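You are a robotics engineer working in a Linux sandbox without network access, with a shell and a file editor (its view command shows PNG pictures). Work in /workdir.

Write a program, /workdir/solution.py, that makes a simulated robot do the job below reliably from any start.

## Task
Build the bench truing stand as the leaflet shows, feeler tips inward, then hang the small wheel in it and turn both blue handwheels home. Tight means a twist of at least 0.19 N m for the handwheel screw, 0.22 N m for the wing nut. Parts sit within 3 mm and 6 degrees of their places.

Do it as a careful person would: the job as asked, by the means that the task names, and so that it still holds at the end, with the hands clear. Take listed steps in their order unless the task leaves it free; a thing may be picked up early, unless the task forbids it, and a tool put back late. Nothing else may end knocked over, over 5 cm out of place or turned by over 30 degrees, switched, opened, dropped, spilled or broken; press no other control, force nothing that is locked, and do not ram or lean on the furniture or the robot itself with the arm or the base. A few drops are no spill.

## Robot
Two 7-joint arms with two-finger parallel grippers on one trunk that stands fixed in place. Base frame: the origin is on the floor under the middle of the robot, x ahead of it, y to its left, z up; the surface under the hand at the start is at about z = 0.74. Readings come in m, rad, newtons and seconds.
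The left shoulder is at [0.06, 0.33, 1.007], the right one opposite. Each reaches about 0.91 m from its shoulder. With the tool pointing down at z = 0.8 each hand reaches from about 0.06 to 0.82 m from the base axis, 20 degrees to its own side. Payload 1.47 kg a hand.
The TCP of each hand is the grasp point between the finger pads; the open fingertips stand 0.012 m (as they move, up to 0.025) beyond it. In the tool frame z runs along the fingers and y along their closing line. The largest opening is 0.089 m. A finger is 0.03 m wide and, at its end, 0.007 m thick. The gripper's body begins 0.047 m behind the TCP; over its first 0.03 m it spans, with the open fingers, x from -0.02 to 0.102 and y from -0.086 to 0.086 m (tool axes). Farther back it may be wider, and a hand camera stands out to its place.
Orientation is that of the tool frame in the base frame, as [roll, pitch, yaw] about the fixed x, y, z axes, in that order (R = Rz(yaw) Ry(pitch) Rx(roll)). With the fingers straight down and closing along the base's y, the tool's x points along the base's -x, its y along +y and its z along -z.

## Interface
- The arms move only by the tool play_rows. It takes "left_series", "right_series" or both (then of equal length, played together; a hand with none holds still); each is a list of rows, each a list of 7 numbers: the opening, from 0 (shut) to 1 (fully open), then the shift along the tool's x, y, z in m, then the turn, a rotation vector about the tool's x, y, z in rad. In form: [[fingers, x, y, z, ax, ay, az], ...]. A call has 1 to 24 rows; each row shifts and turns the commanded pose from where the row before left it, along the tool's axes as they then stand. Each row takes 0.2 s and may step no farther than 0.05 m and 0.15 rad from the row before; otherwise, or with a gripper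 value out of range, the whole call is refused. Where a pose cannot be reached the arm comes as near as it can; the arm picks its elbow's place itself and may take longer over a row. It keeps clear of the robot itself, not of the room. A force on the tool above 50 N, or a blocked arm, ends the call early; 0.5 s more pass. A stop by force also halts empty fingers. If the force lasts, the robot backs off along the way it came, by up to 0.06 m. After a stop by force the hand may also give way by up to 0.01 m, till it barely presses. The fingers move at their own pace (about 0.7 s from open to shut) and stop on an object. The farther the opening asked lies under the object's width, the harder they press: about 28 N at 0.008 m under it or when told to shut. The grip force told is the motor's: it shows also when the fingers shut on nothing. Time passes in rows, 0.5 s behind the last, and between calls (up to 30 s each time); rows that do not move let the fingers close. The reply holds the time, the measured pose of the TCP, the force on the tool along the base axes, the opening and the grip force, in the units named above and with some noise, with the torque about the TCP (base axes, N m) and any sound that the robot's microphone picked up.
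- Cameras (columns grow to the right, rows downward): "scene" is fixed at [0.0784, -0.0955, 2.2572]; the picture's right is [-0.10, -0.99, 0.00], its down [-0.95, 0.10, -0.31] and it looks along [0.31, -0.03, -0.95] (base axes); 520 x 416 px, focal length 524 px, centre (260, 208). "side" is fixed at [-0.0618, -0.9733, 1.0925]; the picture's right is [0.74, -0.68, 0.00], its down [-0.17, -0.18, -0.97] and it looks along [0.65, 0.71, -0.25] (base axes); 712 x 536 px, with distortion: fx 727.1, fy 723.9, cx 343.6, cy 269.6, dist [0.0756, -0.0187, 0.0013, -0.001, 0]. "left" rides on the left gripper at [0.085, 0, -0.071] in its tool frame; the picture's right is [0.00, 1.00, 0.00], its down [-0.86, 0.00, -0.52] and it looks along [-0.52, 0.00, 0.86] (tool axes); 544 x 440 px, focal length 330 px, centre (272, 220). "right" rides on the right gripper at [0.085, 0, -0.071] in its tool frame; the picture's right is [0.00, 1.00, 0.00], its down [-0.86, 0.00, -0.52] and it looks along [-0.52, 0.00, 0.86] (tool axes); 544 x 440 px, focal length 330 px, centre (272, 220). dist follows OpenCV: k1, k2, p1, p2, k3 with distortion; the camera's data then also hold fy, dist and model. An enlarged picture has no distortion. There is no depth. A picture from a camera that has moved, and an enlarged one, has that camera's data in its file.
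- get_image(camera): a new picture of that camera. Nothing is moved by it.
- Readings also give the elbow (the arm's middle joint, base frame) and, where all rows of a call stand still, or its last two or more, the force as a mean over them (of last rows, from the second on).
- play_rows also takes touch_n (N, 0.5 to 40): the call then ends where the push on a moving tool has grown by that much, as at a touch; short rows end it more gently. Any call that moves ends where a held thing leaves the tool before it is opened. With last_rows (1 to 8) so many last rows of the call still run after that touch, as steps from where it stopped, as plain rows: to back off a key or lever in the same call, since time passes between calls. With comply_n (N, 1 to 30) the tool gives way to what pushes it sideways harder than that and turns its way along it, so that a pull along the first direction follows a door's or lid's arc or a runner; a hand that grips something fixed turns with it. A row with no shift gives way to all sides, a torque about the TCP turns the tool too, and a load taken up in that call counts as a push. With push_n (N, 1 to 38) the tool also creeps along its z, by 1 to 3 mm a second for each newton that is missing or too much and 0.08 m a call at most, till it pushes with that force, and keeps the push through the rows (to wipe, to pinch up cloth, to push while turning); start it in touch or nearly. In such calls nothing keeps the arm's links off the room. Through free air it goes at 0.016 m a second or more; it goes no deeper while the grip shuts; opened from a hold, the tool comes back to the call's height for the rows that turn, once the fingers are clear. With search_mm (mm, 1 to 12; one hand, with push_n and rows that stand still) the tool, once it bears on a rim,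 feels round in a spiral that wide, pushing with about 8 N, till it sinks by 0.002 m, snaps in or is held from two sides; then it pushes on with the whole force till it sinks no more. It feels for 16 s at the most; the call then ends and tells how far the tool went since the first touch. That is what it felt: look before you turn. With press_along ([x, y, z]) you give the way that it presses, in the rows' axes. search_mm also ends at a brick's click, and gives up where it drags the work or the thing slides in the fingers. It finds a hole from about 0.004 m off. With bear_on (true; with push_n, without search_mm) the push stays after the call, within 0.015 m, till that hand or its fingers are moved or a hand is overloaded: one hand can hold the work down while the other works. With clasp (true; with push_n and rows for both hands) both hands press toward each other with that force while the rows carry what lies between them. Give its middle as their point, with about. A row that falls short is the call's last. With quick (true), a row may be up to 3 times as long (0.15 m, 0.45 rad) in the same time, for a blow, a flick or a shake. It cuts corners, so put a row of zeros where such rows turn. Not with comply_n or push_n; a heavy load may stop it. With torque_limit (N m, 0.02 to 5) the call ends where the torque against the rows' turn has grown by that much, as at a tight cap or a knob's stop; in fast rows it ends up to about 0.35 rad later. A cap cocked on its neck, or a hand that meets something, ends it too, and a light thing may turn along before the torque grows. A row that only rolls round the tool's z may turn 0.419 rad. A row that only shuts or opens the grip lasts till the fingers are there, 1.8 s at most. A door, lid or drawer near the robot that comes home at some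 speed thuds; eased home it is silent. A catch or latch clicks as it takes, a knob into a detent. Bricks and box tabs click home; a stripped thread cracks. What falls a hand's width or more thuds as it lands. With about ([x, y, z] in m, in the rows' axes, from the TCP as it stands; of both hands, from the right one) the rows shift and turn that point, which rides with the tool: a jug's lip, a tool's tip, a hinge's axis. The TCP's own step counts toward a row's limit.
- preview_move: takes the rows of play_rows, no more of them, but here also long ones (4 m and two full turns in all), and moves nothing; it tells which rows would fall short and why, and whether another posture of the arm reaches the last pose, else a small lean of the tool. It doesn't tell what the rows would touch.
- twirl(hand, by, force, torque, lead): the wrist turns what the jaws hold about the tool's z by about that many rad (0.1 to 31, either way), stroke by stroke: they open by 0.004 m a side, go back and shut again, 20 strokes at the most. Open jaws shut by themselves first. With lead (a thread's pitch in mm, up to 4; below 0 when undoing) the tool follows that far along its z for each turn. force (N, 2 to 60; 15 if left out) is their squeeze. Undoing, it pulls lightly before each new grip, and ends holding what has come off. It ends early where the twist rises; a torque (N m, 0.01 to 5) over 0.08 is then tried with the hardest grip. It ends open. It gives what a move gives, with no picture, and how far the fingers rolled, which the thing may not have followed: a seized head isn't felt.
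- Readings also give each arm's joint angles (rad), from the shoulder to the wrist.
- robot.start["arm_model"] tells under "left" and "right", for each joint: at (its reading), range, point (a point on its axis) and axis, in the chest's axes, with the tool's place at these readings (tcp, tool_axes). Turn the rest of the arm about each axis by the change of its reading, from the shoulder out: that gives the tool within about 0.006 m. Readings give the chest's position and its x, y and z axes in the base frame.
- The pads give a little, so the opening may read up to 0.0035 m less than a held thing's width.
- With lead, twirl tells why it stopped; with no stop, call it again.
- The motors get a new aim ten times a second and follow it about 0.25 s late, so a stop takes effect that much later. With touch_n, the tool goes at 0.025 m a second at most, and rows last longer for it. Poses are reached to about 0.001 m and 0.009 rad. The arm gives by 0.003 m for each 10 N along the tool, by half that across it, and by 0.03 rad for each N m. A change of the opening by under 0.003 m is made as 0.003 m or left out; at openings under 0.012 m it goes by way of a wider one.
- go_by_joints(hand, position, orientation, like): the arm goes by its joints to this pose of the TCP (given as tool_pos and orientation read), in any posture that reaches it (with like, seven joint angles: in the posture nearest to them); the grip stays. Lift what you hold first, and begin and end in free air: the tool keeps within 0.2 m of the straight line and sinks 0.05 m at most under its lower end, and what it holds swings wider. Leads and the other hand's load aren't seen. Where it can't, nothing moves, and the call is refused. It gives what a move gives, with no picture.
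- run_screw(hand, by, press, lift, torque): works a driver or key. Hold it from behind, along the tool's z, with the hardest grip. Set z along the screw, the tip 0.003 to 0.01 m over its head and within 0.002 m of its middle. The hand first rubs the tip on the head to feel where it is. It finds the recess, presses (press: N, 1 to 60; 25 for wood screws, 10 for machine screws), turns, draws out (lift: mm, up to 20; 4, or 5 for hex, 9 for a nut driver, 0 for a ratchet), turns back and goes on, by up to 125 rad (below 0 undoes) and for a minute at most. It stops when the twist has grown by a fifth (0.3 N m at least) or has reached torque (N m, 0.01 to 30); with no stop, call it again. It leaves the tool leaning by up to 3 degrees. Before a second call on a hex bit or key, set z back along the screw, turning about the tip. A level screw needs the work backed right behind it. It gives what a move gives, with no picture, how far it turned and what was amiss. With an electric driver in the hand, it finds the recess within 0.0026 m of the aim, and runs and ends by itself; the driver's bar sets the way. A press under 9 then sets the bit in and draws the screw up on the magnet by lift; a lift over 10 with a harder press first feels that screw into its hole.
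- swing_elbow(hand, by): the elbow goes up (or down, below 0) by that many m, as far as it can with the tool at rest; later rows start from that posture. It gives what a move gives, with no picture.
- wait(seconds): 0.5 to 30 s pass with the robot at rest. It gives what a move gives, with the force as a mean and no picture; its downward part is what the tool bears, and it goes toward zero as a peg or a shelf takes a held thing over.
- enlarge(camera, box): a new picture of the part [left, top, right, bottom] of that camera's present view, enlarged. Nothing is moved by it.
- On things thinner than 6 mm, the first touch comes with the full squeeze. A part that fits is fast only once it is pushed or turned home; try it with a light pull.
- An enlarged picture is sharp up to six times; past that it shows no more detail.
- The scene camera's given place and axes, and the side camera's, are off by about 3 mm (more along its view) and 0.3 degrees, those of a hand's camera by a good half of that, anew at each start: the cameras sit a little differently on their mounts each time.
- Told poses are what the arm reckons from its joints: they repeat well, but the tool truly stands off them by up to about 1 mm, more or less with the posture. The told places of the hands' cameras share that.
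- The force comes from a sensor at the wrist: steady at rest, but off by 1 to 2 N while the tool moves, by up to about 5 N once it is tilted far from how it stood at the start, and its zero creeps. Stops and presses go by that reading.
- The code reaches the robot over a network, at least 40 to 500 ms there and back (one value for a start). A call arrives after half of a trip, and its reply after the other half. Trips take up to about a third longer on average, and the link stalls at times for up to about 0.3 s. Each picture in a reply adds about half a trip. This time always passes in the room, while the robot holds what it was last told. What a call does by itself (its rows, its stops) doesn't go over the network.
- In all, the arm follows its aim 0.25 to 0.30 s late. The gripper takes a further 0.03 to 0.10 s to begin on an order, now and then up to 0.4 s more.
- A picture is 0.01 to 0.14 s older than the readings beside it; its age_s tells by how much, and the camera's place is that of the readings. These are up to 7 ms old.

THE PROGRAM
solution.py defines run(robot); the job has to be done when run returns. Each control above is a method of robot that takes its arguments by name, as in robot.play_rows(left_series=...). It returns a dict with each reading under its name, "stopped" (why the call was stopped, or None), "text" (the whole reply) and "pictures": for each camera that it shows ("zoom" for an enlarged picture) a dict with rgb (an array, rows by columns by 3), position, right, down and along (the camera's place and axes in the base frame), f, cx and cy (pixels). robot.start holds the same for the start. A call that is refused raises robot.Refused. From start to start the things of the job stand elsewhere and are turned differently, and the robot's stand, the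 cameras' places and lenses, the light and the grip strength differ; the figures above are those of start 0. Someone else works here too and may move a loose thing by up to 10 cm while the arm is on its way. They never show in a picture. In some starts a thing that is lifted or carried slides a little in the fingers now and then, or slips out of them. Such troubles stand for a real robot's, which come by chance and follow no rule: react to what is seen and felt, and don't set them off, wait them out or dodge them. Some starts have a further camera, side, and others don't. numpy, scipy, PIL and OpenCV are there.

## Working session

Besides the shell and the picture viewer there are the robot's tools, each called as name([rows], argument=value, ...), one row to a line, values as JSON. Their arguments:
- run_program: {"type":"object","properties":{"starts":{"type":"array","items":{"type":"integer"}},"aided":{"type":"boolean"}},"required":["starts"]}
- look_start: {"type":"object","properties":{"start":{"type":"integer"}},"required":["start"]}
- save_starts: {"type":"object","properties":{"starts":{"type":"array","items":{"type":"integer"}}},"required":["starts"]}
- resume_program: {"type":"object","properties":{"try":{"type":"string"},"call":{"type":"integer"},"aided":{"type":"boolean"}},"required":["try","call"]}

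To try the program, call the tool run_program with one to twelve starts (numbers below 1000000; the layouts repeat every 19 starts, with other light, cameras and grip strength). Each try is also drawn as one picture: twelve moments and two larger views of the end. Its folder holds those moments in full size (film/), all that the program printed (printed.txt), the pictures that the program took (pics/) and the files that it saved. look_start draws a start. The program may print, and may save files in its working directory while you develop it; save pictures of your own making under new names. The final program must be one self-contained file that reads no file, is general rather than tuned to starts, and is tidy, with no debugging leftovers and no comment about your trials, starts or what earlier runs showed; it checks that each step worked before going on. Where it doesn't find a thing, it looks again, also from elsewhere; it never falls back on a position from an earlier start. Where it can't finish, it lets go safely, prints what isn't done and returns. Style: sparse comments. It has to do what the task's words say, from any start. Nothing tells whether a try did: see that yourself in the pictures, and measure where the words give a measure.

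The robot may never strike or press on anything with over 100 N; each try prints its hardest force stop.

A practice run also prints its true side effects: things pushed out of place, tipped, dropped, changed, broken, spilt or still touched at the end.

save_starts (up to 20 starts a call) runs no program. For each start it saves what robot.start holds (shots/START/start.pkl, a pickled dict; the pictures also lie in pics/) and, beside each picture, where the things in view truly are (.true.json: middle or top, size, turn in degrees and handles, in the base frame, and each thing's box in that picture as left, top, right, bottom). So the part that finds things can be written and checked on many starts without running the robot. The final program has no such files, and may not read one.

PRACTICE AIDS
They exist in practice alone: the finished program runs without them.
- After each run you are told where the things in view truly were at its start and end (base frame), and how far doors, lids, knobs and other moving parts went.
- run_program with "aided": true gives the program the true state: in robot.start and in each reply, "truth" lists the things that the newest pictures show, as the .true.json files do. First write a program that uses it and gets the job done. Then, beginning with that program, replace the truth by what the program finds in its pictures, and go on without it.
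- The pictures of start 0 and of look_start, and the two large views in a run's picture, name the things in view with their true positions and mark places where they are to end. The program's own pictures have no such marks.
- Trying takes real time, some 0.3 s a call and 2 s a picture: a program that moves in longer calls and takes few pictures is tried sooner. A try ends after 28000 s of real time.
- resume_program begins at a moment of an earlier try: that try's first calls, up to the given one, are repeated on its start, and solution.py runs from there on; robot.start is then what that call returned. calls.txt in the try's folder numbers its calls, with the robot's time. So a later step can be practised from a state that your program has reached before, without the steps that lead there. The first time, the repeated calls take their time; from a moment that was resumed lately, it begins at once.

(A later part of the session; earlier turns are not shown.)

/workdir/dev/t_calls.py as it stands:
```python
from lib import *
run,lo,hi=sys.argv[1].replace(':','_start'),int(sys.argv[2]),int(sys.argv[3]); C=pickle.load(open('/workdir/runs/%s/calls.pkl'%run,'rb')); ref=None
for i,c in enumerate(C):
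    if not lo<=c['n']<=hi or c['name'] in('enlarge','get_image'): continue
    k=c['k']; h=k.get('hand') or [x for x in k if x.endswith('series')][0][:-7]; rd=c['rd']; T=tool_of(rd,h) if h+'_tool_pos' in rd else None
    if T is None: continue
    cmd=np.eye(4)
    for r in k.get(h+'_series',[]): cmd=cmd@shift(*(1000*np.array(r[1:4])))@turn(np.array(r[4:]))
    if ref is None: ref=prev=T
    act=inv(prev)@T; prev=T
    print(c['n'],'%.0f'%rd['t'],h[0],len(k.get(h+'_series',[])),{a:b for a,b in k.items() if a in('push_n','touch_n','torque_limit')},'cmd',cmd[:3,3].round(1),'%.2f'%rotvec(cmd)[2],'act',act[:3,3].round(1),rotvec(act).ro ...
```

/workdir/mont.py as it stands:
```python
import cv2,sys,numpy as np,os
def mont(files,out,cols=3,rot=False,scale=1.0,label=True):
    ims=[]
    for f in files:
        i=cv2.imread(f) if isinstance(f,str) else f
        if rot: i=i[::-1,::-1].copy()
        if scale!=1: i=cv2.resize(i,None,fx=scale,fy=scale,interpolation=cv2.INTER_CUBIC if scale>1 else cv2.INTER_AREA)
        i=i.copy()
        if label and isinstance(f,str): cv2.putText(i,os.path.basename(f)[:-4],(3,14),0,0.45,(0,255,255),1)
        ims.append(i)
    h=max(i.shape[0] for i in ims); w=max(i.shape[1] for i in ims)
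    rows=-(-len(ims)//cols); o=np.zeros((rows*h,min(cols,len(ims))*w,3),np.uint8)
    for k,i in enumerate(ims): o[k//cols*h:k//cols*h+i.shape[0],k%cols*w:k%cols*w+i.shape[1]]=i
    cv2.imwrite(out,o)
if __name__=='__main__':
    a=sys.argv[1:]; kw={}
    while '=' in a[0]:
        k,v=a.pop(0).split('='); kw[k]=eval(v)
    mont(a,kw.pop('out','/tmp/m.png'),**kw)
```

View /tmp/m.png

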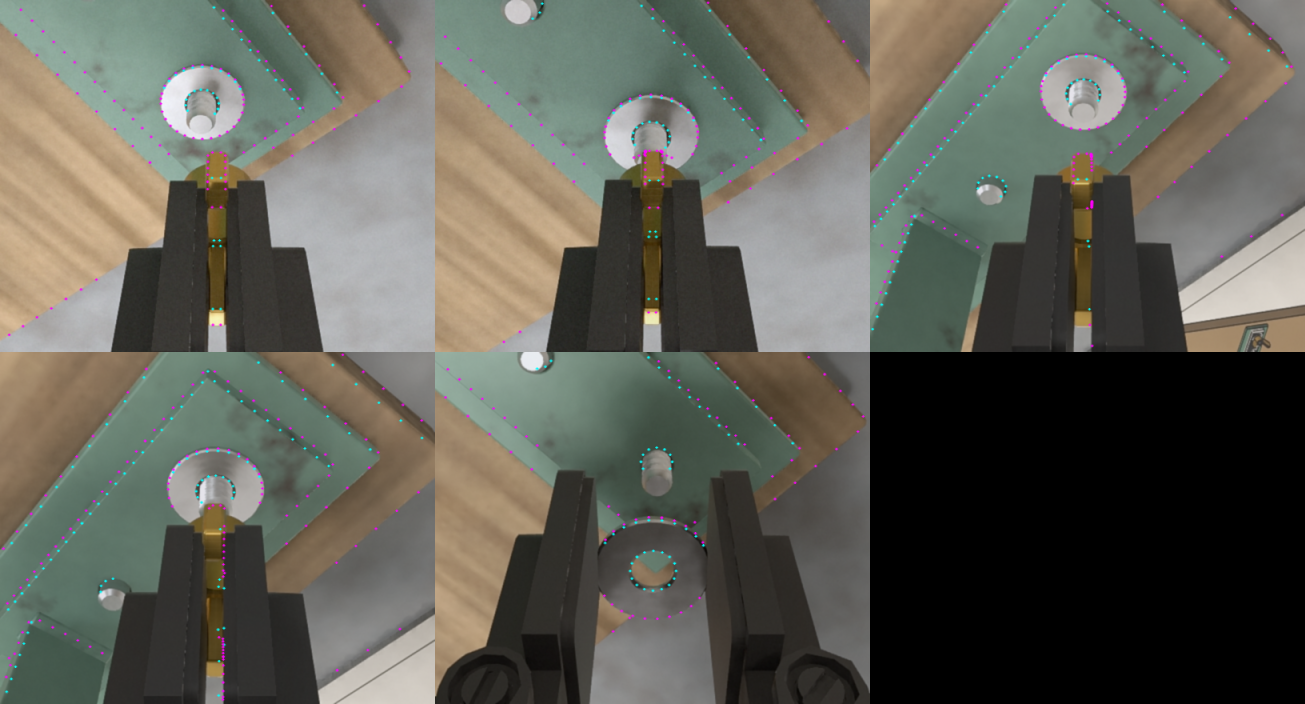

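```bash
cd /workdir; cat src/d_vision.py src/d_wfit.py
```

```text
# ---------------------------------------------------------------- pictures

class View:
    """A picture from a hand's camera."""

    def __init__(self, picture, side, mount, white, gap):
        self.side, self.tool, self.mount, self.gap = side, camera_of(picture) @ inv(MOUNT), mount, gap
        self.f, self.centre = float(picture['f']), np.array([picture['cx'], picture['cy']], float)
        self.image = cv2.GaussianBlur(np.asarray(picture['rgb'], np.float32), (0, 0), 0.6) / np.float32(white)
        self.size = np.array(self.image.shape[1::-1])
        self.maps = {}

    @property
    def pose(self):
        return self.tool @ self.mount

    @property
    def blocks(self):
        return [(shape, self.tool @ at) for shape, at in fingers(self.gap, FINGER_ROOM)]

    @property
    def eye(self):
        return self.pose[:3, 3]

    def project(self, P):
        Q = (np.asarray(P, float) - self.eye) @ self.pose[:3, :3]
        return self.centre + self.f * Q[..., :2] / np.maximum(Q[..., 2:], 1.0)

    def scale(self, p):
        return self.f / max(np.dot(p - self.eye, self.pose[:3, 2]), 20.0)

    def on_plane(self, uv, z):
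        uv = np.asarray(uv, float)
        ray = np.concatenate([(uv - self.centre) / self.f, np.ones(uv.shape[:-1] + (1,))], -1) @ self.pose[:3, :3].T
        return self.eye + ray * (z - self.eye[2]) / np.minimum(ray[..., 2:], -1e-3)

    def inside(self, uv, margin=0):
        return np.all((uv >= margin) & (uv <= self.size - margin), axis=-1)

    def shows(self, p, margin=0):
        return np.dot(p - self.eye, self.pose[:3, 2]) > 40 and self.inside(self.project(p), margin * self.scale(p))

    def likeness(self, colour):
        if colour not in self.maps:
            self.maps[colour] = colour_map(self.image, colour)
        return self.maps[colour]


def camera_of(picture):
    axes = np.column_stack([picture['right'], picture['down'], picture['along']])
    return pose(1000 * np.asarray(picture['position']), Rotation.from_matrix(axes).as_matrix())


def sample(image, uv):
    uv = (uv - 0.5).astype(np.float32)
    return cv2.remap(image, uv[..., 0], uv[..., 1], cv2.INTER_LINEAR, borderMode=cv2.BORDER_REPLICATE)


def ramp(x, a, b):
    return np.clip((x - a) / (b - a), 0, 1)


def colour_map(image, colour):
    """How much each pixel looks like that material, from 0 to 1; the bench's grey is about 128."""
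    r, g, b = np.log(np.moveaxis(image, 2, 0) + 6)
    if colour == 'green':
        return ramp(g - r, 0.06, 0.18) * ramp(g - b, -0.05, 0.05)
    if colour == 'red':
        return ramp((r - g) - np.abs(g - b), 0.2, 0.5)
    if colour == 'blue':
        return ramp(b - r, 0.25, 0.45) * ramp(b - g, 0.0, 0.1)
    if colour == 'brass':
        return ramp((g - b) - (r - g), 0.3, 0.55) * ramp(r - g, 0.0, 0.1)
    if colour == 'wood':
        return ramp(r - b, 0.2, 0.4) * ramp(r - g, 0.6, 0.45) * ramp(r - g, 0.05, 0.12)
    if colour == 'black':
        return ramp(np.maximum(np.maximum(r, g), b), 4.65, 4.25) * ramp(np.abs(r - b), 0.6, 0.35)
    if colour == 'paper':
        return ramp(g, 4.95, 5.2) * ramp(r - b, 0.4, 0.25)
    if colour == 'steel':
        return ramp(np.abs(r - b), 0.4, 0.2) * ramp(g - r, 0.18, 0.06) * ramp(g, 3.9, 4.3)
    return np.ones_like(g)


def share_of(colour, view, points):
    uv = view.project(points)
    return float(np.mean(sample(view.likeness(colour), uv[None]) * view.inside(uv)))


def white_of(pictures):
    """The colour of the grey bench in these pictures, over 128."""
    pixels = np.vstack([cv2.blur(np.asarray(p['rgb'], np.float32), (5, 5))[::4, ::4].reshape(-1, 3) for p in pictures])
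    r, g, b = np.log(pixels.T + 1)
    grey = (pixels.max(1) > 55) & (pixels.max(1) < 235) & (np.abs(g - (r + b) / 2) < 0.07) & (b - r < 0.35)
    if grey.sum() < 200:
        return np.ones(3)
    grey &= r - b <= np.percentile((r - b)[grey], 45)
    return np.median(pixels[grey], 0) / 128


def visible_edges(shape, T, view, others):
    """The numbers of the edge points in view, and for each 0 on a crease, 1 before the thing itself, 2 on its outline."""
    eye = apply(inv(T), view.eye)
    ray = eye - shape.points
    ray /= np.linalg.norm(ray, axis=1)[:, None]
    f1, f2 = np.sum(ray * shape.n1, 1), np.sum(ray * shape.n2, 1)
    outline = f1 * f2 < 0
    crease = (np.minimum(f1, f2) > 0.1) & ~shape.smooth
    i = np.flatnonzero(outline | crease)
    i = i[view.inside(view.project(apply(T, shape.points[i])), 3)]
    out = shape.n1[i] + shape.n2[i]
    lifted = shape.points[i] + 0.5 * ray[i] + 0.15 * out / np.linalg.norm(out, axis=1)[:, None]
    shown = ~shape.hides(eye, lifted)
    i, lifted = i[shown], lifted[shown]
    for other, at in others:
        shown = ~other.hides(apply(inv(at), view.eye), apply(inv(at) @ T, lifted))
        i, lifted = i[shown], lifted[shown]
    behind = lifted - 2 * shape.radius * ray[i]
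    return i, outline[i] * (2 - shape.hides(eye, behind + (lifted - shape.points[i])))


def match_edges(shape, T, view, i, outline, reach):
    """Looks across each edge for its picture: gives points, normals, offsets in pixels, strengths."""
    P = apply(T, shape.points[i])
    uv = view.project(P)
    along = view.project(P + 0.1 * shape.tangents[i] @ T[:3, :3].T) - uv
    stretch = np.linalg.norm(along, axis=1) + 1e-9
    along /= stretch[:, None]
    normal = along[:, ::-1] * (1, -1)
    outward = view.project(P + 0.1 * (shape.n1[i] + shape.n2[i]) @ T[:3, :3].T) - uv
    normal *= np.where(np.sum(normal * outward, 1) < 0, -1, 1)[:, None]
    scale = view.scale(P.mean(0))
    sigma = max(reach * scale, 1.0)
    pitch = max(0.5, sigma / 6)
    k = int(2.2 * sigma / pitch) + 6
    steps = np.arange(-k, k + 1) * pitch
    line = uv[:, None] + steps[None, :, None] * normal[:, None]
    profile = sum(sample(view.image, line + s * along[:, None]) for s in (-1.5, 0, 1.5)) / 3
    w = max(1, int(round(1 / pitch)))
    change = np.zeros(profile.shape[:2], np.float32)
    a, b = profile[:, 2 * w:], profile[:, :-2 * w]
    change[:, w:-w] = np.linalg.norm(a - b, axis=2) / (np.linalg.norm(a + b, axis=2) / 2 + 60)
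    own = np.empty_like(change)
    for colour in set(shape.colours[i]):
        rows = shape.colours[i] == colour
        own[rows] = sample(view.likeness(colour), line[rows])
    far = max(1, int(round(2 / pitch)))
    within, without = np.roll(own, far, 1), np.roll(own, -far, 1)
    plain = (outline == 2) & ~np.isin(shape.colours[i], ('any', 'steel'))
    fits = np.where(outline[:, None], (0.15 + 0.85 * within) * (1 - 0.6 * without * plain[:, None]),
                    0.05 + 0.35 * np.maximum(within, without))
    fits[outline == 1] *= 0.7
    strength = change ** 2 / (change ** 2 + 0.05 ** 2) * fits * view.inside(line, 1)
    peak = (change >= np.roll(change, 1, 1)) & (change > np.roll(change, -1, 1))
    peak[:, :far + 1] = peak[:, -far - 1:] = False
    best = np.argmax(peak * strength * np.sqrt(change) * np.exp(-0.5 * (steps / sigma) ** 2), 1)
    best = np.clip(best, 1, len(steps) - 2)
    rows = np.arange(len(i))
    lo, mid, hi = change[rows, best - 1], change[rows, best], change[rows, best + 1]
    offset = steps[best] + pitch * np.clip(0.5 * (lo - hi) / np.minimum(lo - 2 * mid + hi, -1e-6), -1, 1)
    weight = shape.weights[i] * np.minimum(1, stretch / (0.1 * scale))
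    return P, normal, offset, (peak * strength)[rows, best], weight

def pulls(shape, T, view, seen, reach):
    """Edge points, how their misses change as they move, the misses, their trust, and the outline found and due."""
    i, outline = seen
    P, normal, miss, strength, weight = match_edges(shape, T, view, i, outline, reach)
    scale = view.scale(P.mean(0))
    Q = (P - view.eye) @ view.pose[:3, :3]
    slope = view.f / Q[:, 2:] * np.c_[normal, -np.sum(normal * Q[:, :2], 1) / Q[:, 2]] @ view.pose[:3, :3].T
    sure = strength * weight / (1 + (miss / max(0.6 * reach * scale, 0.6)) ** 2) ** 2 / max(1, 0.24 * scale) ** 2
    due = weight * (outline == 2)
    return P, slope, miss, sure, np.array([np.sum((strength * due)[np.abs(miss) < max(1.2, 0.6 * scale)]), due.sum()])


def levers(P, slope, axes):
    return np.c_[slope @ axes[:3, :3], np.cross(P - axes[:3, 3], slope) @ axes[:3, :3]]


def nudge(step):
    return pose(step[:3]) @ turn(step[3:])


def fit(parts, T, views, spread, others=(), reaches=(3, 2, 1.3, 0.9, 0.6), axes=None):
    """Moves the parts, as one body at T, till their edges lie on those of the pictures.

    `spread` tells how far it may plausibly shift along and turn about the axes of the pose `axes`.
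    Gives the pose and the share of its outline that the pictures bear out.
    """
    axes = pose(apply(T @ parts[0][1], parts[0][0].middle)) if axes is None else axes
    trust, gone, seen = 1 / np.square(spread), np.zeros(6), {}
    for number, reach in enumerate(reaches):
        H, b, outline = np.diag(trust), -trust * gone, np.array([0.0, 8.0])
        for (v, view), (k, (shape, offset)) in itertools.product(enumerate(views), enumerate(parts)):
            if number % 3 == 0:
                rest = [(s, T @ at) for s, at in parts[:k] + parts[k + 1:]]
                seen[v, k] = visible_edges(shape, T @ offset, view, [*others, *rest, *view.blocks])
            if len(seen[v, k][0]) > 3:
                P, slope, miss, sure, share = pulls(shape, T @ offset, view, seen[v, k], reach)
                J = levers(P, slope, axes)
                H, b, outline = H + J.T @ (J * sure[:, None]), b + J.T @ (sure * miss), outline + share
        step = np.linalg.solve(H, b)
        T = axes @ nudge(step) @ inv(axes) @ T
        axes, gone = moved(axes, axes[:3, :3] @ step[:3]), gone + step
    return T, outline[0] / outline[1]


def adjust(things, views, mounts):
    """Fits the cameras' seats on the hands, the level things' places and each view's stance to all pictures at once."""
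    sides, seats = list(mounts), dict(mounts)
    spread = [(1.7, 1.7, 2.5, 0.005, 0.005, 0.006)] * len(sides) + [(9, 9, 0.1, 0.002, 0.002, 0.1)] * len(things)
    trust = 1 / np.square(spread + [(0.5, 0.5, 0.5, 0.001, 0.001, 0.001)] * len(views))
    gone = np.zeros(trust.shape)
    for reach in (5, 3.5, 2.5, 1.5, 1, 0.8, 0.8):
        H, b = np.diag(trust.ravel()), -(trust * gone).ravel()
        placed = [(t.kind.shape, t.pose) for t in things]
        for v, view in enumerate(views, len(spread)):
            for k, (shape, T) in enumerate(placed + [(s, view.tool @ at) for s, at in fingers(view.gap)]):
                loose = k < len(placed)
                seen = visible_edges(shape, T, view, placed[:k] + placed[k + 1:] + view.blocks if loose else ())
                if len(seen[0]) > 3 and shape.colour != 'paper':
                    P, slope, miss, sure, _ = pulls(shape, T, view, seen, reach if loose else reach / 2.5)
                    J = np.zeros((len(P), *trust.shape))
                    J[:, sides.index(view.side)] = -levers(P, slope, view.pose)
                    if loose:
                        J[:, len(sides) + k] = levers(P, slope, pose(things[k].middle))
                        J[:, v] = -levers(P, slope, view.tool)
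                    J, sure = J.reshape(len(P), -1), sure * (1 if loose else 0.2)
                    H, b = H + J.T @ (J * sure[:, None]), b + J.T @ (sure * miss)
        gone += (steps := np.linalg.solve(H, b).reshape(-1, 6))
        seats = {side: seats[side] @ nudge(step) for side, step in zip(sides, steps)}
        for thing, step in zip(things, steps[len(sides):]):
            thing.pose = pose(thing.middle) @ nudge(step) @ pose(-thing.middle) @ thing.pose
        for view, step in zip(views, steps[len(spread):]):
            view.tool, view.mount = view.tool @ nudge(step), seats[view.side]
    return seats


def fit_kind(kind, guesses, views, spread, others, reaches, axes=None):
    """The best fit from any of the guesses; the first of them is preferred."""
    fits = [fit([(kind.shape, np.eye(4))], T, views, spread, others, reaches, axes) for T in guesses]
    return max(fits, key=lambda c: c[1] + 0.1 * (c is fits[0]))


def grain_of(image):
    """The edges of a picture, as complex numbers with twice the angle of their normals."""
    light = np.log(image + 25)
    slope = cv2.Sobel(light, cv2.CV_32F, 1, 0) + 1j * cv2.Sobel(light, cv2.CV_32F, 0, 1)
    return np.sum(slope ** 2, 2) / (np.sum(np.abs(slope) ** 2, 2) + 0.15)


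def shortlist(parts, T, guesses, view, others, blur, keep):
    """Of many poses near T, some unlike ones in which the parts' edges lie best on those of the picture."""
    rows = []
    for k, (shape, at) in enumerate(parts):
        rest = [(s, T @ offset) for s, offset in parts[:k] + parts[k + 1:]]
        i, outline = visible_edges(shape, T @ at, view, [*others, *rest, *view.blocks])
        rows += list(np.c_[apply(at, shape.points[i]), shape.tangents[i] @ at[:3, :3].T, shape.weights[i] * (1 + outline)])
    if len(rows) < 8:
        return []
    P, tangents, weight = np.split(np.array(rows[::len(rows) // 250 + 1]), (3, 6), 1)
    uv, ahead = (view.project(Q @ guesses[:, :3, :3].transpose(0, 2, 1) + guesses[:, None, :3, 3])
                 for Q in (P, P + 0.1 * tangents))
    along, blur = (ahead - uv) @ (1, 1j) + 1e-9, blur * view.scale(apply(T, P.mean(0)))
    grain = grain_of(cv2.GaussianBlur(view.image, (0, 0), 0.4 * blur))
    grain = sample(cv2.GaussianBlur(np.dstack([grain.real, grain.imag]), (0, 0), blur), uv) @ (1, 1j)
    score, best = -(np.real(grain * np.abs(along) ** 2 / along ** 2) * view.inside(uv)) @ weight[:, 0], []
    for _ in range(keep):
        best.append(score.argmax())
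        score[np.linalg.norm(uv - uv[best[-1]], axis=2).mean(1) < 2.5 * blur] = -np.inf
    return list(guesses[best])


def in_phase(kind, T, views, others):
    """The pose T, turned so that the lobes of a round thing lie as in the pictures."""
    if len(kind.phases) == 1:
        return T
    return max((fit_kind(kind, [T @ spin], views, (3, 3, 3, 0.03, 0.03, 0.03), others, (3, 2, 1.2)) + (T @ spin,)
                for spin in kind.phases), key=lambda c: c[1])[2]


def silhouette(shape, T, project, size, colour=None):
    """2 where the thing has that colour, 1 over the rest of it."""
    mask = np.zeros(size[::-1], np.uint8)
    corners = np.clip(16 * (project(apply(T, shape.corners)) - 0.5), -1e5, 1e5).astype(np.int32)
    outlines = np.split(corners, np.cumsum([len(piece.corners) for piece in shape.solids]))
    for value, k in sorted((1 + (piece.colour == colour), k) for k, piece in enumerate(shape.solids)):
        cv2.fillConvexPoly(mask, cv2.convexHull(outlines[k]), value, shift=4)
    return mask


def open_part(view, others, colour):
    """1 where the picture shows neither the fingers nor a known thing that could pass for this colour."""
    mask = np.bitwise_or(*(silhouette(shape, T, view.project, view.size) for shape, T in view.blocks))
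    for shape, T in others:
        for shade in {colour, 'paper'} & set(shape.colours):
            mask |= silhouette(shape, T, view.project, view.size, shade) // 2
    return np.float32(1 - cv2.dilate(mask, np.ones((3, 3), np.uint8)))


def coverage(shape, T, views, free):
    """The share of the thing's main colour that the pictures show where it is due."""
    due = [(silhouette(shape, T, view.project, view.size, shape.colour) == 2) * f for view, f in zip(views, free)]
    return sum(np.sum(d * view.likeness(shape.colour)) for d, view in zip(due, views)) / (sum(map(np.sum, due)) + 1)


def blobs(kind, view, free, z):
    """Patches of this kind's colour: their size against the thing's, and their place if they lie at height z."""
    mask = (view.likeness(kind.shape.colour) * free > 0.5).astype(np.uint8)
    _, _, stats, middles = cv2.connectedComponentsWithStats(cv2.morphologyEx(mask, cv2.MORPH_CLOSE, np.ones((3, 3))))
    places = view.on_plane(middles[1:] + 0.5, z)
    shares = [area / (view.scale(p) * kind.shape.radius) ** 2 for area, p in zip(stats[1:, 4], places)]
    return [(share, p) for p, share in zip(places, shares) if 0.04 < share < 5]


def sweep(kind, view, free, seed, rests, span, yaws=None, keep=2):
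    """Tries each rest at each yaw within `span` of the seed, on a level plane laid into the picture."""
    shape = kind.shape
    cell = float(np.clip(shape.radius / 22, 0.7, 5))
    height = seed[2] + apply(rests[0], shape.core)[2]
    margin, reach = int(1.5 * shape.radius / cell) + 4, int(span / cell) + 1
    grid = seed[:2] + cell * np.stack(np.meshgrid(*[np.arange(-margin - reach, margin + reach + 1)] * 2), 2)
    uv = view.project(np.dstack([grid, np.full(grid.shape[:2], height)]))
    blur = max(0.4 * cell * view.scale(seed), 0.3)
    grain = grain_of(sample(cv2.GaussianBlur(view.image, (0, 0), blur), uv))
    like = sample(cv2.GaussianBlur(view.likeness(shape.colour), (0, 0), blur), uv)
    size, side = [fft.next_fast_len(len(grid), True)] * 2, 2 * margin + 1
    field = fft.rfft2(np.float32([grain.real, grain.imag, like - 0.3] * (view.inside(uv, 2) * sample(free, uv))), size)

    def project(Q):
        return (view.on_plane(view.project(Q), height)[:, :2] - seed[:2]) / cell + margin + 0.5

    found, step = [], 4.5 * cell / shape.radius
    for number, rest in enumerate(rests):
        period = 2 * PI / np.sum(kind.twins[:, :3, :3] @ rest[2, :3] @ rest[2, :3] > 0.9999)
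        for yaw in np.arange(0, period, step) if yaws is None else yaws:
            T = level(*seed, yaw) @ rest
            whole = silhouette(shape, T, project, (side, side), shape.colour).astype(np.float32)
            mask, soft = np.maximum(whole - 1, 0), cv2.GaussianBlur(np.sqrt(whole), (0, 0), 1.0)
            rim = cv2.Sobel(soft, cv2.CV_32F, 1, 0) + 1j * cv2.Sobel(soft, cv2.CV_32F, 0, 1)
            rim = rim ** 2 / (np.abs(rim) + 1e-3) / (np.abs(rim).sum() + 1)
            halo = cv2.dilate(mask, np.ones((7, 7))) - mask
            fill = mask / (mask.sum() + 1) - 0.7 * halo / (halo.sum() + 1)
            template = fft.rfft2(np.float32([rim.real, rim.imag, fill]), size)
            response = fft.irfft2(np.sum(field * template.conj(), 0), size)[:2 * reach + 1, :2 * reach + 1].copy()
            for _ in range(keep if span > 2 * shape.radius else 1):
                _, score, _, at = cv2.minMaxLoc(response)
                found.append((score - 0.01 * number, moved(T, cell * np.r_[np.array(at) - reach, 0])))
                cv2.circle(response, at, int(shape.radius / cell), -1, -1)
    best = []
    for score, T in sorted(found, key=lambda c: -c[0]):
        if len(best) < keep and not any(kind.alike(T, U, 0.5 * shape.radius, 0.5) for _, U in best):
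            best.append((score, T))
    if yaws is None:
        for k, (_, T) in enumerate(best):
            p = np.r_[apply(T, shape.core)[:2], seed[2]]
            best[k] = sweep(kind, view, free, p, [moved(T, -p)], 6 * cell, step * np.linspace(-0.9, 0.9, 7), 1)[0]
    return best
```

```bash
cd /workdir; cat src/b_shape.py; ls dev; nproc; cat dev/par.sh
```

```text
# ---------------------------------------------------------------- shapes

ALONG_X = frame((0, 0, 0), X, Y)
ALONG_Y = frame((0, 0, 0), -Y, X)


class Piece:
    """A convex solid and its edges: rows of start, end, the two faces' normals, and 'only as outline'."""

    def __init__(self, corners, planes, edges, colour, hull=None):
        self.corners, self.planes, self.edges, self.colour, self.hull = corners, planes, edges, colour, hull


def block(x0, x1, y0, y1, z0, z1):
    """A box, as the matrix that maps the cube from -1 to 1 onto it."""
    return pose(((x0 + x1) / 2, (y0 + y1) / 2, (z0 + z1) / 2), np.diag([x1 - x0, y1 - y0, z1 - z0]) / 2)


def bottom(boxes):
    return np.min(boxes[:, 2, 3] - np.abs(boxes[:, 2, :3]).sum(1))


def peaks(boxes):
    return boxes[:, 2, 3] + np.abs(boxes[:, 2, :3]).sum(1)


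def room(moving, fixed, cap=40.0):
    """For each of the moving boxes about the least distance from the fixed ones; below 0 where they overlap."""
    A, B = (np.ascontiguousarray(M.reshape(-1, 4, 4)[:, :3].transpose(1, 2, 0), np.float32) for M in (moving, fixed))
    least, near = np.full(A.shape[2], cap, np.float32), True
    for a, b in zip(A, B):
        near = near & (np.abs(a[3, :, None] - b[3]) - np.abs(b[:3]).sum(0) < cap + np.abs(a[:3]).sum(0)[:, None])
    i, j = np.nonzero(near)
    A, B = A[..., i], B[..., j]
    a, b = np.linalg.norm(A[:, :3], axis=0), np.linalg.norm(B[:, :3], axis=0)
    R = np.einsum('kin,kjn->ijn', A[:, :3] / a, B[:, :3] / b)
    t, S = np.einsum('kin,kn->in', A[:, :3] / a, B[:, 3] - A[:, 3]), np.abs(R)
    faces = np.maximum(np.abs(t) - a - (S * b).sum(1), np.abs((R * t[:, None]).sum(0)) - b - (S * a[:, None]).sum(0))
    p, q, a, t = [1, 2, 0], [2, 0, 1], a[:, None], t[:, None]
    edges = np.abs(t[q] * R[p] - t[p] * R[q]) - a[p] * S[q] - a[q] * S[p] - b[p] * S[:, q] - b[q] * S[:, p]
    edges = np.where(S < 0.999, edges / np.sqrt(np.maximum(1 - S * S, 1e-3)), -1e3)
    np.minimum.at(least, i, np.maximum(faces.max(0), edges.max((0, 1))))
    return least.reshape(moving.shape[:-2])


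def prism(outline, z0, z1, colour, T=None, taper=1.0, upper=None, smooth=False, drawn=True):
    T = np.eye(4) if T is None else T
    outline = np.asarray(outline, float)
    n, middle, after = len(outline), outline.mean(0), np.roll(outline, -1, 0)
    upper = middle + (outline - middle) * taper if upper is None else np.asarray(upper, float)
    if np.sum(outline[:, 0] * after[:, 1] - outline[:, 1] * after[:, 0]) < 0:
        outline, upper = outline[::-1], upper[::-1]
    low, top = apply(T, np.c_[outline, np.full(n, z0)]), apply(T, np.c_[upper, np.full(n, z1)])
    low2, top2 = np.roll(low, -1, 0), np.roll(top, -1, 0)
    sides = np.cross(low2 - low, top - low)
    sides /= np.linalg.norm(sides, axis=1)[:, None]
    up = np.tile(T[:3, 2], (n, 1))
    normals, on = np.vstack([sides, -up[0], up[0]]), np.vstack([low, low[0], top[0]])
    edges = np.vstack([np.c_[low, low2, sides, -up, np.zeros(n)], np.c_[top, top2, sides, up, np.zeros(n)],
                       np.c_[low, top, sides, np.roll(sides, 1, 0), np.full(n, smooth)]])
    (x0, y0), (x1, y1) = outline.min(0), outline.max(0)
    return Piece(np.vstack([low, top]), np.c_[normals, np.sum(normals * on, 1)], edges[:3 * n * drawn], colour,
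                 T @ block(x0, x1, y0, y1, z0, z1))


def oblong(x0, x1, y0, y1):
    return [(x0, y0), (x1, y0), (x1, y1), (x0, y1)]


def box(x0, x1, y0, y1, z0, z1, colour, **more):
    return prism(oblong(x0, x1, y0, y1), z0, z1, colour, **more)


def circle(r, n, x=0.0, y=0.0, phase=0.0):
    a = phase + np.arange(n) * 2 * PI / n
    return np.c_[x + r * np.cos(a), y + r * np.sin(a)]


def rod(r, z0, z1, colour, x=0.0, y=0.0, n=20, **more):
    return prism(circle(r * (1 + 3.3 / n ** 2), n, x, y), z0, z1, colour, smooth=True, **more)


def mark(outline, z, colour, T=None, facing=1):
    """The rim of a hole in a flat face."""
    T = np.eye(4) if T is None else T
    a = apply(T, np.c_[outline, np.full(len(outline), z)])
    up = np.tile(facing * T[:3, 2], (len(a), 1))
    return Piece(a[:0], None, np.c_[a, np.roll(a, -1, 0), up, up, np.zeros(len(a))], colour)


def hoop(r0, r1, half, colour, n=36):
    pieces, a = [], np.arange(n + 1) * 2 * PI / n
    grow = 1 + 3.3 / n ** 2
    for i in range(n):
        u, v = np.array([np.cos(a[i:i + 2]), np.sin(a[i:i + 2])]).T * grow
        piece = prism([r0 * u, r1 * u, r1 * v, r0 * v], -half, half, colour)
        piece.edges = piece.edges[[1, 3, 5, 7]]
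        pieces.append(piece)
    return pieces


class Shape:
    """A thing made of convex pieces, with points along its edges."""

    def __init__(self, pieces, step=4.0):
        self.solids = [p for p in pieces if p.planes is not None]
        self.planes = np.vstack([p.planes for p in self.solids])
        self.starts = np.cumsum([0] + [len(p.planes) for p in self.solids[:-1]])
        self.corners = np.vstack([p.corners for p in self.solids])
        self.middle = (self.corners.min(0) + self.corners.max(0)) / 2
        self.radius = np.linalg.norm(self.corners - self.middle, axis=1).max()
        self.colour = pieces[0].colour
        main = np.vstack([p.corners for p in self.solids if p.colour == self.colour])
        self.core = (main.min(0) + main.max(0)) / 2
        edges = np.vstack([p.edges for p in pieces])
        colours = np.concatenate([[p.colour] * len(p.edges) for p in pieces])
        length = np.linalg.norm(edges[:, 3:6] - edges[:, :3], axis=1)
        count = np.maximum(1, np.round(length / step)).astype(int)
        self.index = np.repeat(np.arange(len(edges)), count)
        self.share = np.concatenate([(np.arange(k) + 0.5) / k for k in count])
        e = edges[self.index]
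        P, n1, n2 = e[:, :3] + self.share[:, None] * (e[:, 3:6] - e[:, :3]), e[:, 6:9], e[:, 9:12]
        sharp = np.sum(n1 * n2, 1) < 0.5
        beyond = self.depth(P + 0.4 * (n1 + n2)) < 0
        seam = (self.depth(P + 0.4 * n1 - 0.15 * n2) < 0) | (self.depth(P + 0.4 * n2 - 0.15 * n1) < 0)
        keep = ~(sharp & seam & ~beyond) & (self.depth(P) > -0.3)
        self.index, self.share, e = self.index[keep], self.share[keep], e[keep]
        self.points, self.n1, self.n2, self.smooth = P[keep], n1[keep], n2[keep], e[:, 12] > 0
        self.tangents = (e[:, 3:6] - e[:, :3]) / length[self.index, None]
        self.weights = np.minimum(1.0, (length / count)[self.index] / step)
        self.colours = colours[self.index]

    def depth(self, P):
        """About the distance of each point from the surface; below 0 inside."""
        d = P @ self.planes[:, :3].T - self.planes[:, 3]
        return np.maximum.reduceat(d, self.starts, axis=1).min(1)

    def hides(self, eye, P):
        ray = P - eye
        t = np.clip(ray @ (self.middle - eye) / np.sum(ray * ray, 1), 0, 1)
        near = np.linalg.norm(eye + t[:, None] * ray - self.middle, axis=1) < self.radius
        hidden = np.zeros(len(P), bool)
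        if near.any():
            rate = (ray[near] @ self.planes[:, :3].T).astype(np.float32)
            t = (self.planes[:, 3] - self.planes[:, :3] @ eye).astype(np.float32) / np.where(rate == 0, 1e-9, rate)
            enter = np.maximum.reduceat(np.where(rate < 0, t, 0), self.starts, axis=1)
            leave = np.minimum.reduceat(np.where(rate >= 0, t, 1), self.starts, axis=1)
            hidden[near] = (enter < leave).any(1)
        return hidden

both.sh
calib.py
conf.json
ed.py
lib.py
models0.py
par.sh
rec.py
rect.py
src_bak_028
stock
stock2
t_35.py
t_adj.py
t_calls.py
t_chain.py
t_cmd.py
t_crop.py
t_dbg.py
t_dbg2.py
t_dbg3.py
t_false.py
t_fe.py
t_held.py
t_hit.py
t_hops.py
t_map.py
t_maps.py
t_mc.py
t_mnt.py
t_nut.py
t_plan.py
t_plan2.py
t_r1.py
t_r2.py
t_seek.py
t_seek2.py
t_stand.py
t_stock.py
t_stock2.py
t_str.py
t_tilt.py
t_trav.py
t_way.py
t_way2.py
x1.py
x10.py
x2.py
x3.py
x4.py
x5.py
x6.py
x7.py
x8.py
x9.py
2
S=$1; shift; A=$(echo $@ | tr ' ' '\n' | awk 'NR%2'); B=$(echo $@ | tr ' ' '\n' | awk 'NR%2==0'); export OMP_NUM_THREADS=1 OPENBLAS_NUM_THREADS=1
python3 /workdir/dev/$S $A > /tmp/o1 2>&1 & python3 /workdir/dev/$S $B > /tmp/o2 2>&1; wait; cat /tmp/o1 /tmp/o2
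```

```bash
cd /workdir/dev; cat t_cmd.py; cat > /tmp/a.py <<'E'
import pickle,glob,re,collections
c=collections.Counter()
for f in glob.glob('/workdir/runs/037*/calls.pkl'):
    for x in pickle.load(open(f,'rb')):
        k=x['k']; o=tuple(a for a in k if a in('push_n','touch_n','torque_limit','search_mm'))
        if x['stopped'] or o: c[x['name'],o,re.sub(r'[-\d.]+','#',re.sub('left|right','',x['stopped'] or ''))]+=1
for k,v in sorted(c.items()): print(v,k)
E
python3 /tmp/a.py; grep -h "search_mm" /workdir/runs/037*/calls.txt | head -3 | cut -c1-400; grep -h "reply play_rows" /workdir/runs/037*/log.txt | grep -v "torque grew\|50 N" | cut -c1-300 | head -8
```

```text
from lib import *
import re,collections
S=collections.Counter(); R=collections.defaultdict(list)
for f in sorted(glob.glob('/workdir/runs/037_*/calls.pkl')):
    C=pickle.load(open(f,'rb')); cmd={}; since={}
    for c in C:
        if c['name'] in('enlarge','get_image'): continue
        k=c['k']; h=k.get('hand') or [x for x in k if x.endswith('series')][0][:-7]; T=tool_of(c['rd'],h)
        if c['stopped']: S[re.sub(r'\d+|left|right','#',c['stopped'])]+=1
        if c['name']=='go_by_joints':
            cmd[h]=pose(1000*np.array(k['position']),Rotation.from_euler('xyz',k['orientation']).as_matrix()); since[h]='hop'; R['hop'].append(norm((T-cmd[h])[:3,3]))
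            if c['stopped']: cmd[h]=T
            continue
        if h not in cmd: continue
        c0=cmd[h]
        for r in k[h+'_series']: cmd[h]=cmd[h]@shift(*(1000*np.array(r[1:4])))@turn(np.array(r[4:]))
        far=norm((cmd[h]-c0)[:3,3])
        if c['stopped'] or 'push_n' in k: cmd[h]=T; since[h]='push' if 'push_n' in k and not c['stopped'] else 'stop'; continue
        e=norm((T-cmd[h])[:3,3]); R[since[h]+(' long' if far>20 else ' short')].append(e)
        if e>4 and far>20: print(f[-12:-10],c['n'],since[h],(T-cmd[h])[:3,3].round(1),end='; ')
print()
for k,v in R.items(): print(k,len(v),np.percentile(v,(50,90,99,100)).round(1))
for k,v in S.most_common(): print(v,k)
1 ('go_by_joints', (), 'stopped ( hand): the arm was blocked; the commanded pose is now the measured one')
1 ('go_by_joints', (), 'stopped ( hand): the held thing  the tool; the commanded pose is now the measured one')
5 ('play_rows', (), 'stopped in row # ( hand): the force on the tool passed its limit at # N (the readings are from after the stop); the commanded pose is now the measured one')
3 ('play_rows', (), 'stopped in row # ( hand): the held thing  the tool; the commanded pose is now the measured one')
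13 ('play_rows', ('push_n',), '')
3 ('play_rows', ('push_n', 'search_mm'), '')
10 ('play_rows', ('push_n', 'search_mm'), 'stopped in row # ( hand): it sank and bears again, or is held from two sides; the commanded pose is now the measured one')
48 ('play_rows', ('push_n', 'torque_limit'), '')
2 ('play_rows', ('push_n', 'torque_limit'), 'stopped in row # ( hand): the torque grew by the amount asked; the commanded pose is now the measured one')
372 ('play_rows', ('torque_limit',), '')
57 ('play_rows', ('torque_limit',), 'stopped in row # ( hand): the torque grew by the amount asked; the commanded pose is now the measured one')
342 ('play_rows', ('touch_n',), '')
592 ('play_rows', ('touch_n',), "stopped in row # ( hand): the force on the tool changed by as much as was asked; the commanded pose now lies on the row's line, as far along as the tool got")
2 ('play_rows', ('touch_n',), 'stopped in row # ( hand): the force on the tool passed its limit at # N (the readings are from after the stop); the commanded pose is now the measured one')
[178 338s]   reply play_rows stopped in row 2 (right hand): it sank and bears again, or is held from two sides  
[204 315s]   reply play_rows stopped in row 2 (right hand): it sank and bears again, or is held from two sides  
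[99 193s]   reply play_rows stopped in row 2 (right hand): it sank and bears again, or is held from two sides  
[126 235s]   reply play_rows stopped in row 2 (right hand): it sank and bears again, or is held from two sides  
[64 165s]   reply play_rows   
[867 2049s]   reply play_rows stopped in row 2 (right hand): it sank and bears again, or is held from two sides  
[102 190s]   reply play_rows stopped in row 2 (right hand): it sank and bears again, or is held from two sides  
[91 168s]   reply play_rows stopped in row 2 (right hand): it sank and bears again, or is held from two sides  
```

```bash
cd /workdir; python3 dev/t_calls.py 037:49 58 72 | cut -c1-230; ./lg 037:49 40 90; grep -n "^6[3-5]" runs/037_start49/calls.txt | cut -c1-300; cat > /tmp/a.py <<'E'
from lib import *
for f in sorted(glob.glob('/workdir/runs/03[67]_*/calls.pkl')):
    C=pickle.load(open(f,'rb'))
    for i,c in enumerate(C):
        if 'search_mm' in c['k'] and not c['stopped']: print(f[-21:-10],c['n'])
E
cd dev; cp /tmp/a.py t_tmp.py; python3 t_tmp.py
```

```text
58 138 r 1 {} cmd [-2.2 -0.1  6. ] -0.00 act [0. 0. 0.] [0. 0. 0.] at [0. 0. 0.] F [ 0.  0. -5.] g40.9 [ 0.55  0.08  0.05  2.11 -0.22  0.74  0.79] 
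59 139 r 1 {} cmd [-0.4  0.1 -0.7] -0.00 act [-0.5  0.5 -1.2] [0. 0. 0.] at [-0.8 -0.5  1. ] F [ 0.  0. -6.] g40.9 [ 0.55  0.08  0.05  2.12 -0.22  0.75  0.79] 
60 140 r 1 {} cmd [ 0.1 -0.5  0.5] -0.00 act [-0.2 -1.8  1.2] [-0.    0.   -0.01] at [-0.6  1.3 -0.2] F [ 0. -0. -6.] g40.9 [ 0.55  0.08  0.05  2.11 -0.23  0.74  0.79] 
61 141 r 1 {} cmd [ 0.3  1.3 -0.8] 0.01 act [ 0.7  1.6 -1.1] [0.   0.   0.01] at [-0.2 -0.3  1. ] F [ 0.  0. -5.] g40.9 [ 0.55  0.08  0.05  2.11 -0.23  0.74  0.79] 
62 144 r 18 {'touch_n': 3} cmd [-6.8  0.2 25.5] 0.00 act [-1.6  0.7  4.4] [0. 0. 0.] at [-0.6 -0.9 -3.7] F [ 0.  1. -5.] g40.9 [ 0.55  0.08  0.05  2.12 -0.23  0.73  0.79]  row 6 (right hand): the force on the to
63 145 r 15 {'touch_n': 3} cmd [-5.8 -0.7 21.4] -0.00 act [-0.3  0.3  0.1] [0. 0. 0.] at [-0.9 -1.2 -3.9] F [ 0.  1. -5.] g40.9 [ 0.55  0.08  0.05  2.13 -0.23  0.73  0.79]  row 3 (right hand): the force on the to
64 165 r 2 {'push_n': 5} cmd [0. 0. 0.] 0.00 act [-4.2  1.3 15.8] [ 0.01  0.02 -0.  ] at [ -0.9  -2.3 -20.3] F [ 2.  7. -1.] g40.9 [ 0.54  0.09  0.06  2.18 -0.26  0.64  0.82] 
65 167 r 1 {} cmd [0. 0. 0.] 0.00 act [ 0.2 -0.  -0.1] [ 0. -0.  0.] at [ -0.7  -2.3 -20.1] F [ 0.  0. -1.] g54.2 [ 0.54  0.09  0.06  2.17 -0.26  0.65  0.82] 
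66 169 r 4 {} cmd [  1.2  -1.  -48. ] 0.00 act [ -0.5   3.6 -43.5] [-0.01 -0.01  0.01] at [-13.7  -6.4  21.4] F [ 0.  0. -1.] g54.2 [ 0.54  0.    0.07  2.14 -0.22  0.78  0.79] 
68 173 r 1 {} cmd [0. 0. 0.] 0.00 act [-0.2 -1.6 -0.6] [-0.  0. -0.] at [-14.   -4.8  21.9] F [-0.  2.  0.] g42.7 [ 0.54  0.    0.07  2.14 -0.23  0.78  0.8 ] 
69 175 r 0 {} cmd [0. 0. 0.] 0.00 act [-24.4 281.  -44.2] [-0.08 -0.39  0.89] at [ -61.5 -284.3   55.5] F [ 0.  0. -0.] g42.3 [-0.09 -0.21  0.01  2.18  0.1   1.27  0.81] 
70 177 r 0 {} cmd [0. 0. 0.] 0.00 act [-16.8 157.9 -65.8] [ 0.26 -0.46  0.62] at [-191.4 -372.6  125.3] F [-0.  0. -0.] g42.3 [-0.72 -0.43 -0.04  2.23  0.43  1.75  0.82] 
71 179 r 0 {} cmd [0. 0. 0.] 0.00 act [143.1   0.6 204.6] [-0.01 -0.01  0.  ] at [-190.9 -372.9 -124.4] F [0. 0. 0.] g42.3 [-0.67 -0.04 -0.03  2.63  0.55  1.04  0.5 ] 

42 relocate upright 0.60 (-1.2 -1.4 0.1) 0.93; 
51 gripped upright 40.90 (-0 0.1 -0.1) (0.5 0.3 0); 
55 held 0.46 0.47 (-0.3 -1.3 0) (-0.6 0.2 -0.2); stand 0.68 (1 -1.1 0) 0.07; aim (1.3 -2.6 -0.5); 
57 held 0.45 0.45 (0 -0.1 -0) (-0 0.1 0.1); stand 0.58 (-0.5 0.2 0.2) 0.05; aim (-0.6 0.1 0.2); 
63 in 18.01 (-0.3 -1.1 18) (0.2 0.6 -5.4); 
64 felt 1.61 (-0.3 -2.2 1.6) (1.8 7.2 -1.3); 
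67 stand 0.75 (0.5 0.2 1.1) 0.01; mounted 0.26 0.70 0.00 (-0.2 -0.6 0.9) 0.13; === site 2; plan gauge bar right 25 False; 
72 relocate gauge bar 0.87 (2.3 -1.6 -0.1) 0.13; 
81 gripped gauge bar 28.00 (0.1 0.4 0.2) (-0.5 0.4 -0.1); 
86 held 0.07 0.32 (6.8 -0.2 11.8) (2.5 21.8 0.7); 
90 set down False (-10.9 8.4 20.9 25.9) (-0.5 -0.5 -2.3) (-0.6 -0.3 0); 
63:63 145.2 s play_rows
64:64 164.8 s play_rows
65:65 167.0 s play_rows
630:630 1485.0 s play_rows
631:631 1485.4 s enlarge
632:632 1487.3 s play_rows
633:633 1488.4 s play_rows
634:634 1489.6 s play_rows
635:635 1490.8 s play_rows
636:636 1493.0 s play_rows
637:637 1494.1 s play_rows
638:638 1495.3 s play_rows
639:639 1496.4 s play_rows
640:640 1498.0 s play_rows
641:641 1500.0 s play_rows
642:642 1503.6 s go_by_joints
643:643 1505.0 s go_by_joints
644:644 1505.4 s enlarge
645:645 1508.1 s go_by_joints
646:646 1510.5 s go_by_joints
647:647 1512.7 s go_by_joints
648:648 1515.5 s go_by_joints
649:649 1517.3 s go_by_joints
650:650 1517.7 s get_image
651:651 1519.8 s go_by_joints
652:652 1520.3 s get_image
653:653 1523.0 s go_by_joints
654:654 1523.5 s get_image
655:655 1526.5 s go_by_joints
656:656 1529.2 s go_by_joints
657:657 1529.6 s get_image
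658:658 1543.9 s go_by_joints
659:659 1546.6 s go_by_joints
037_start49 64
037_start51 174
037_start57 432
```

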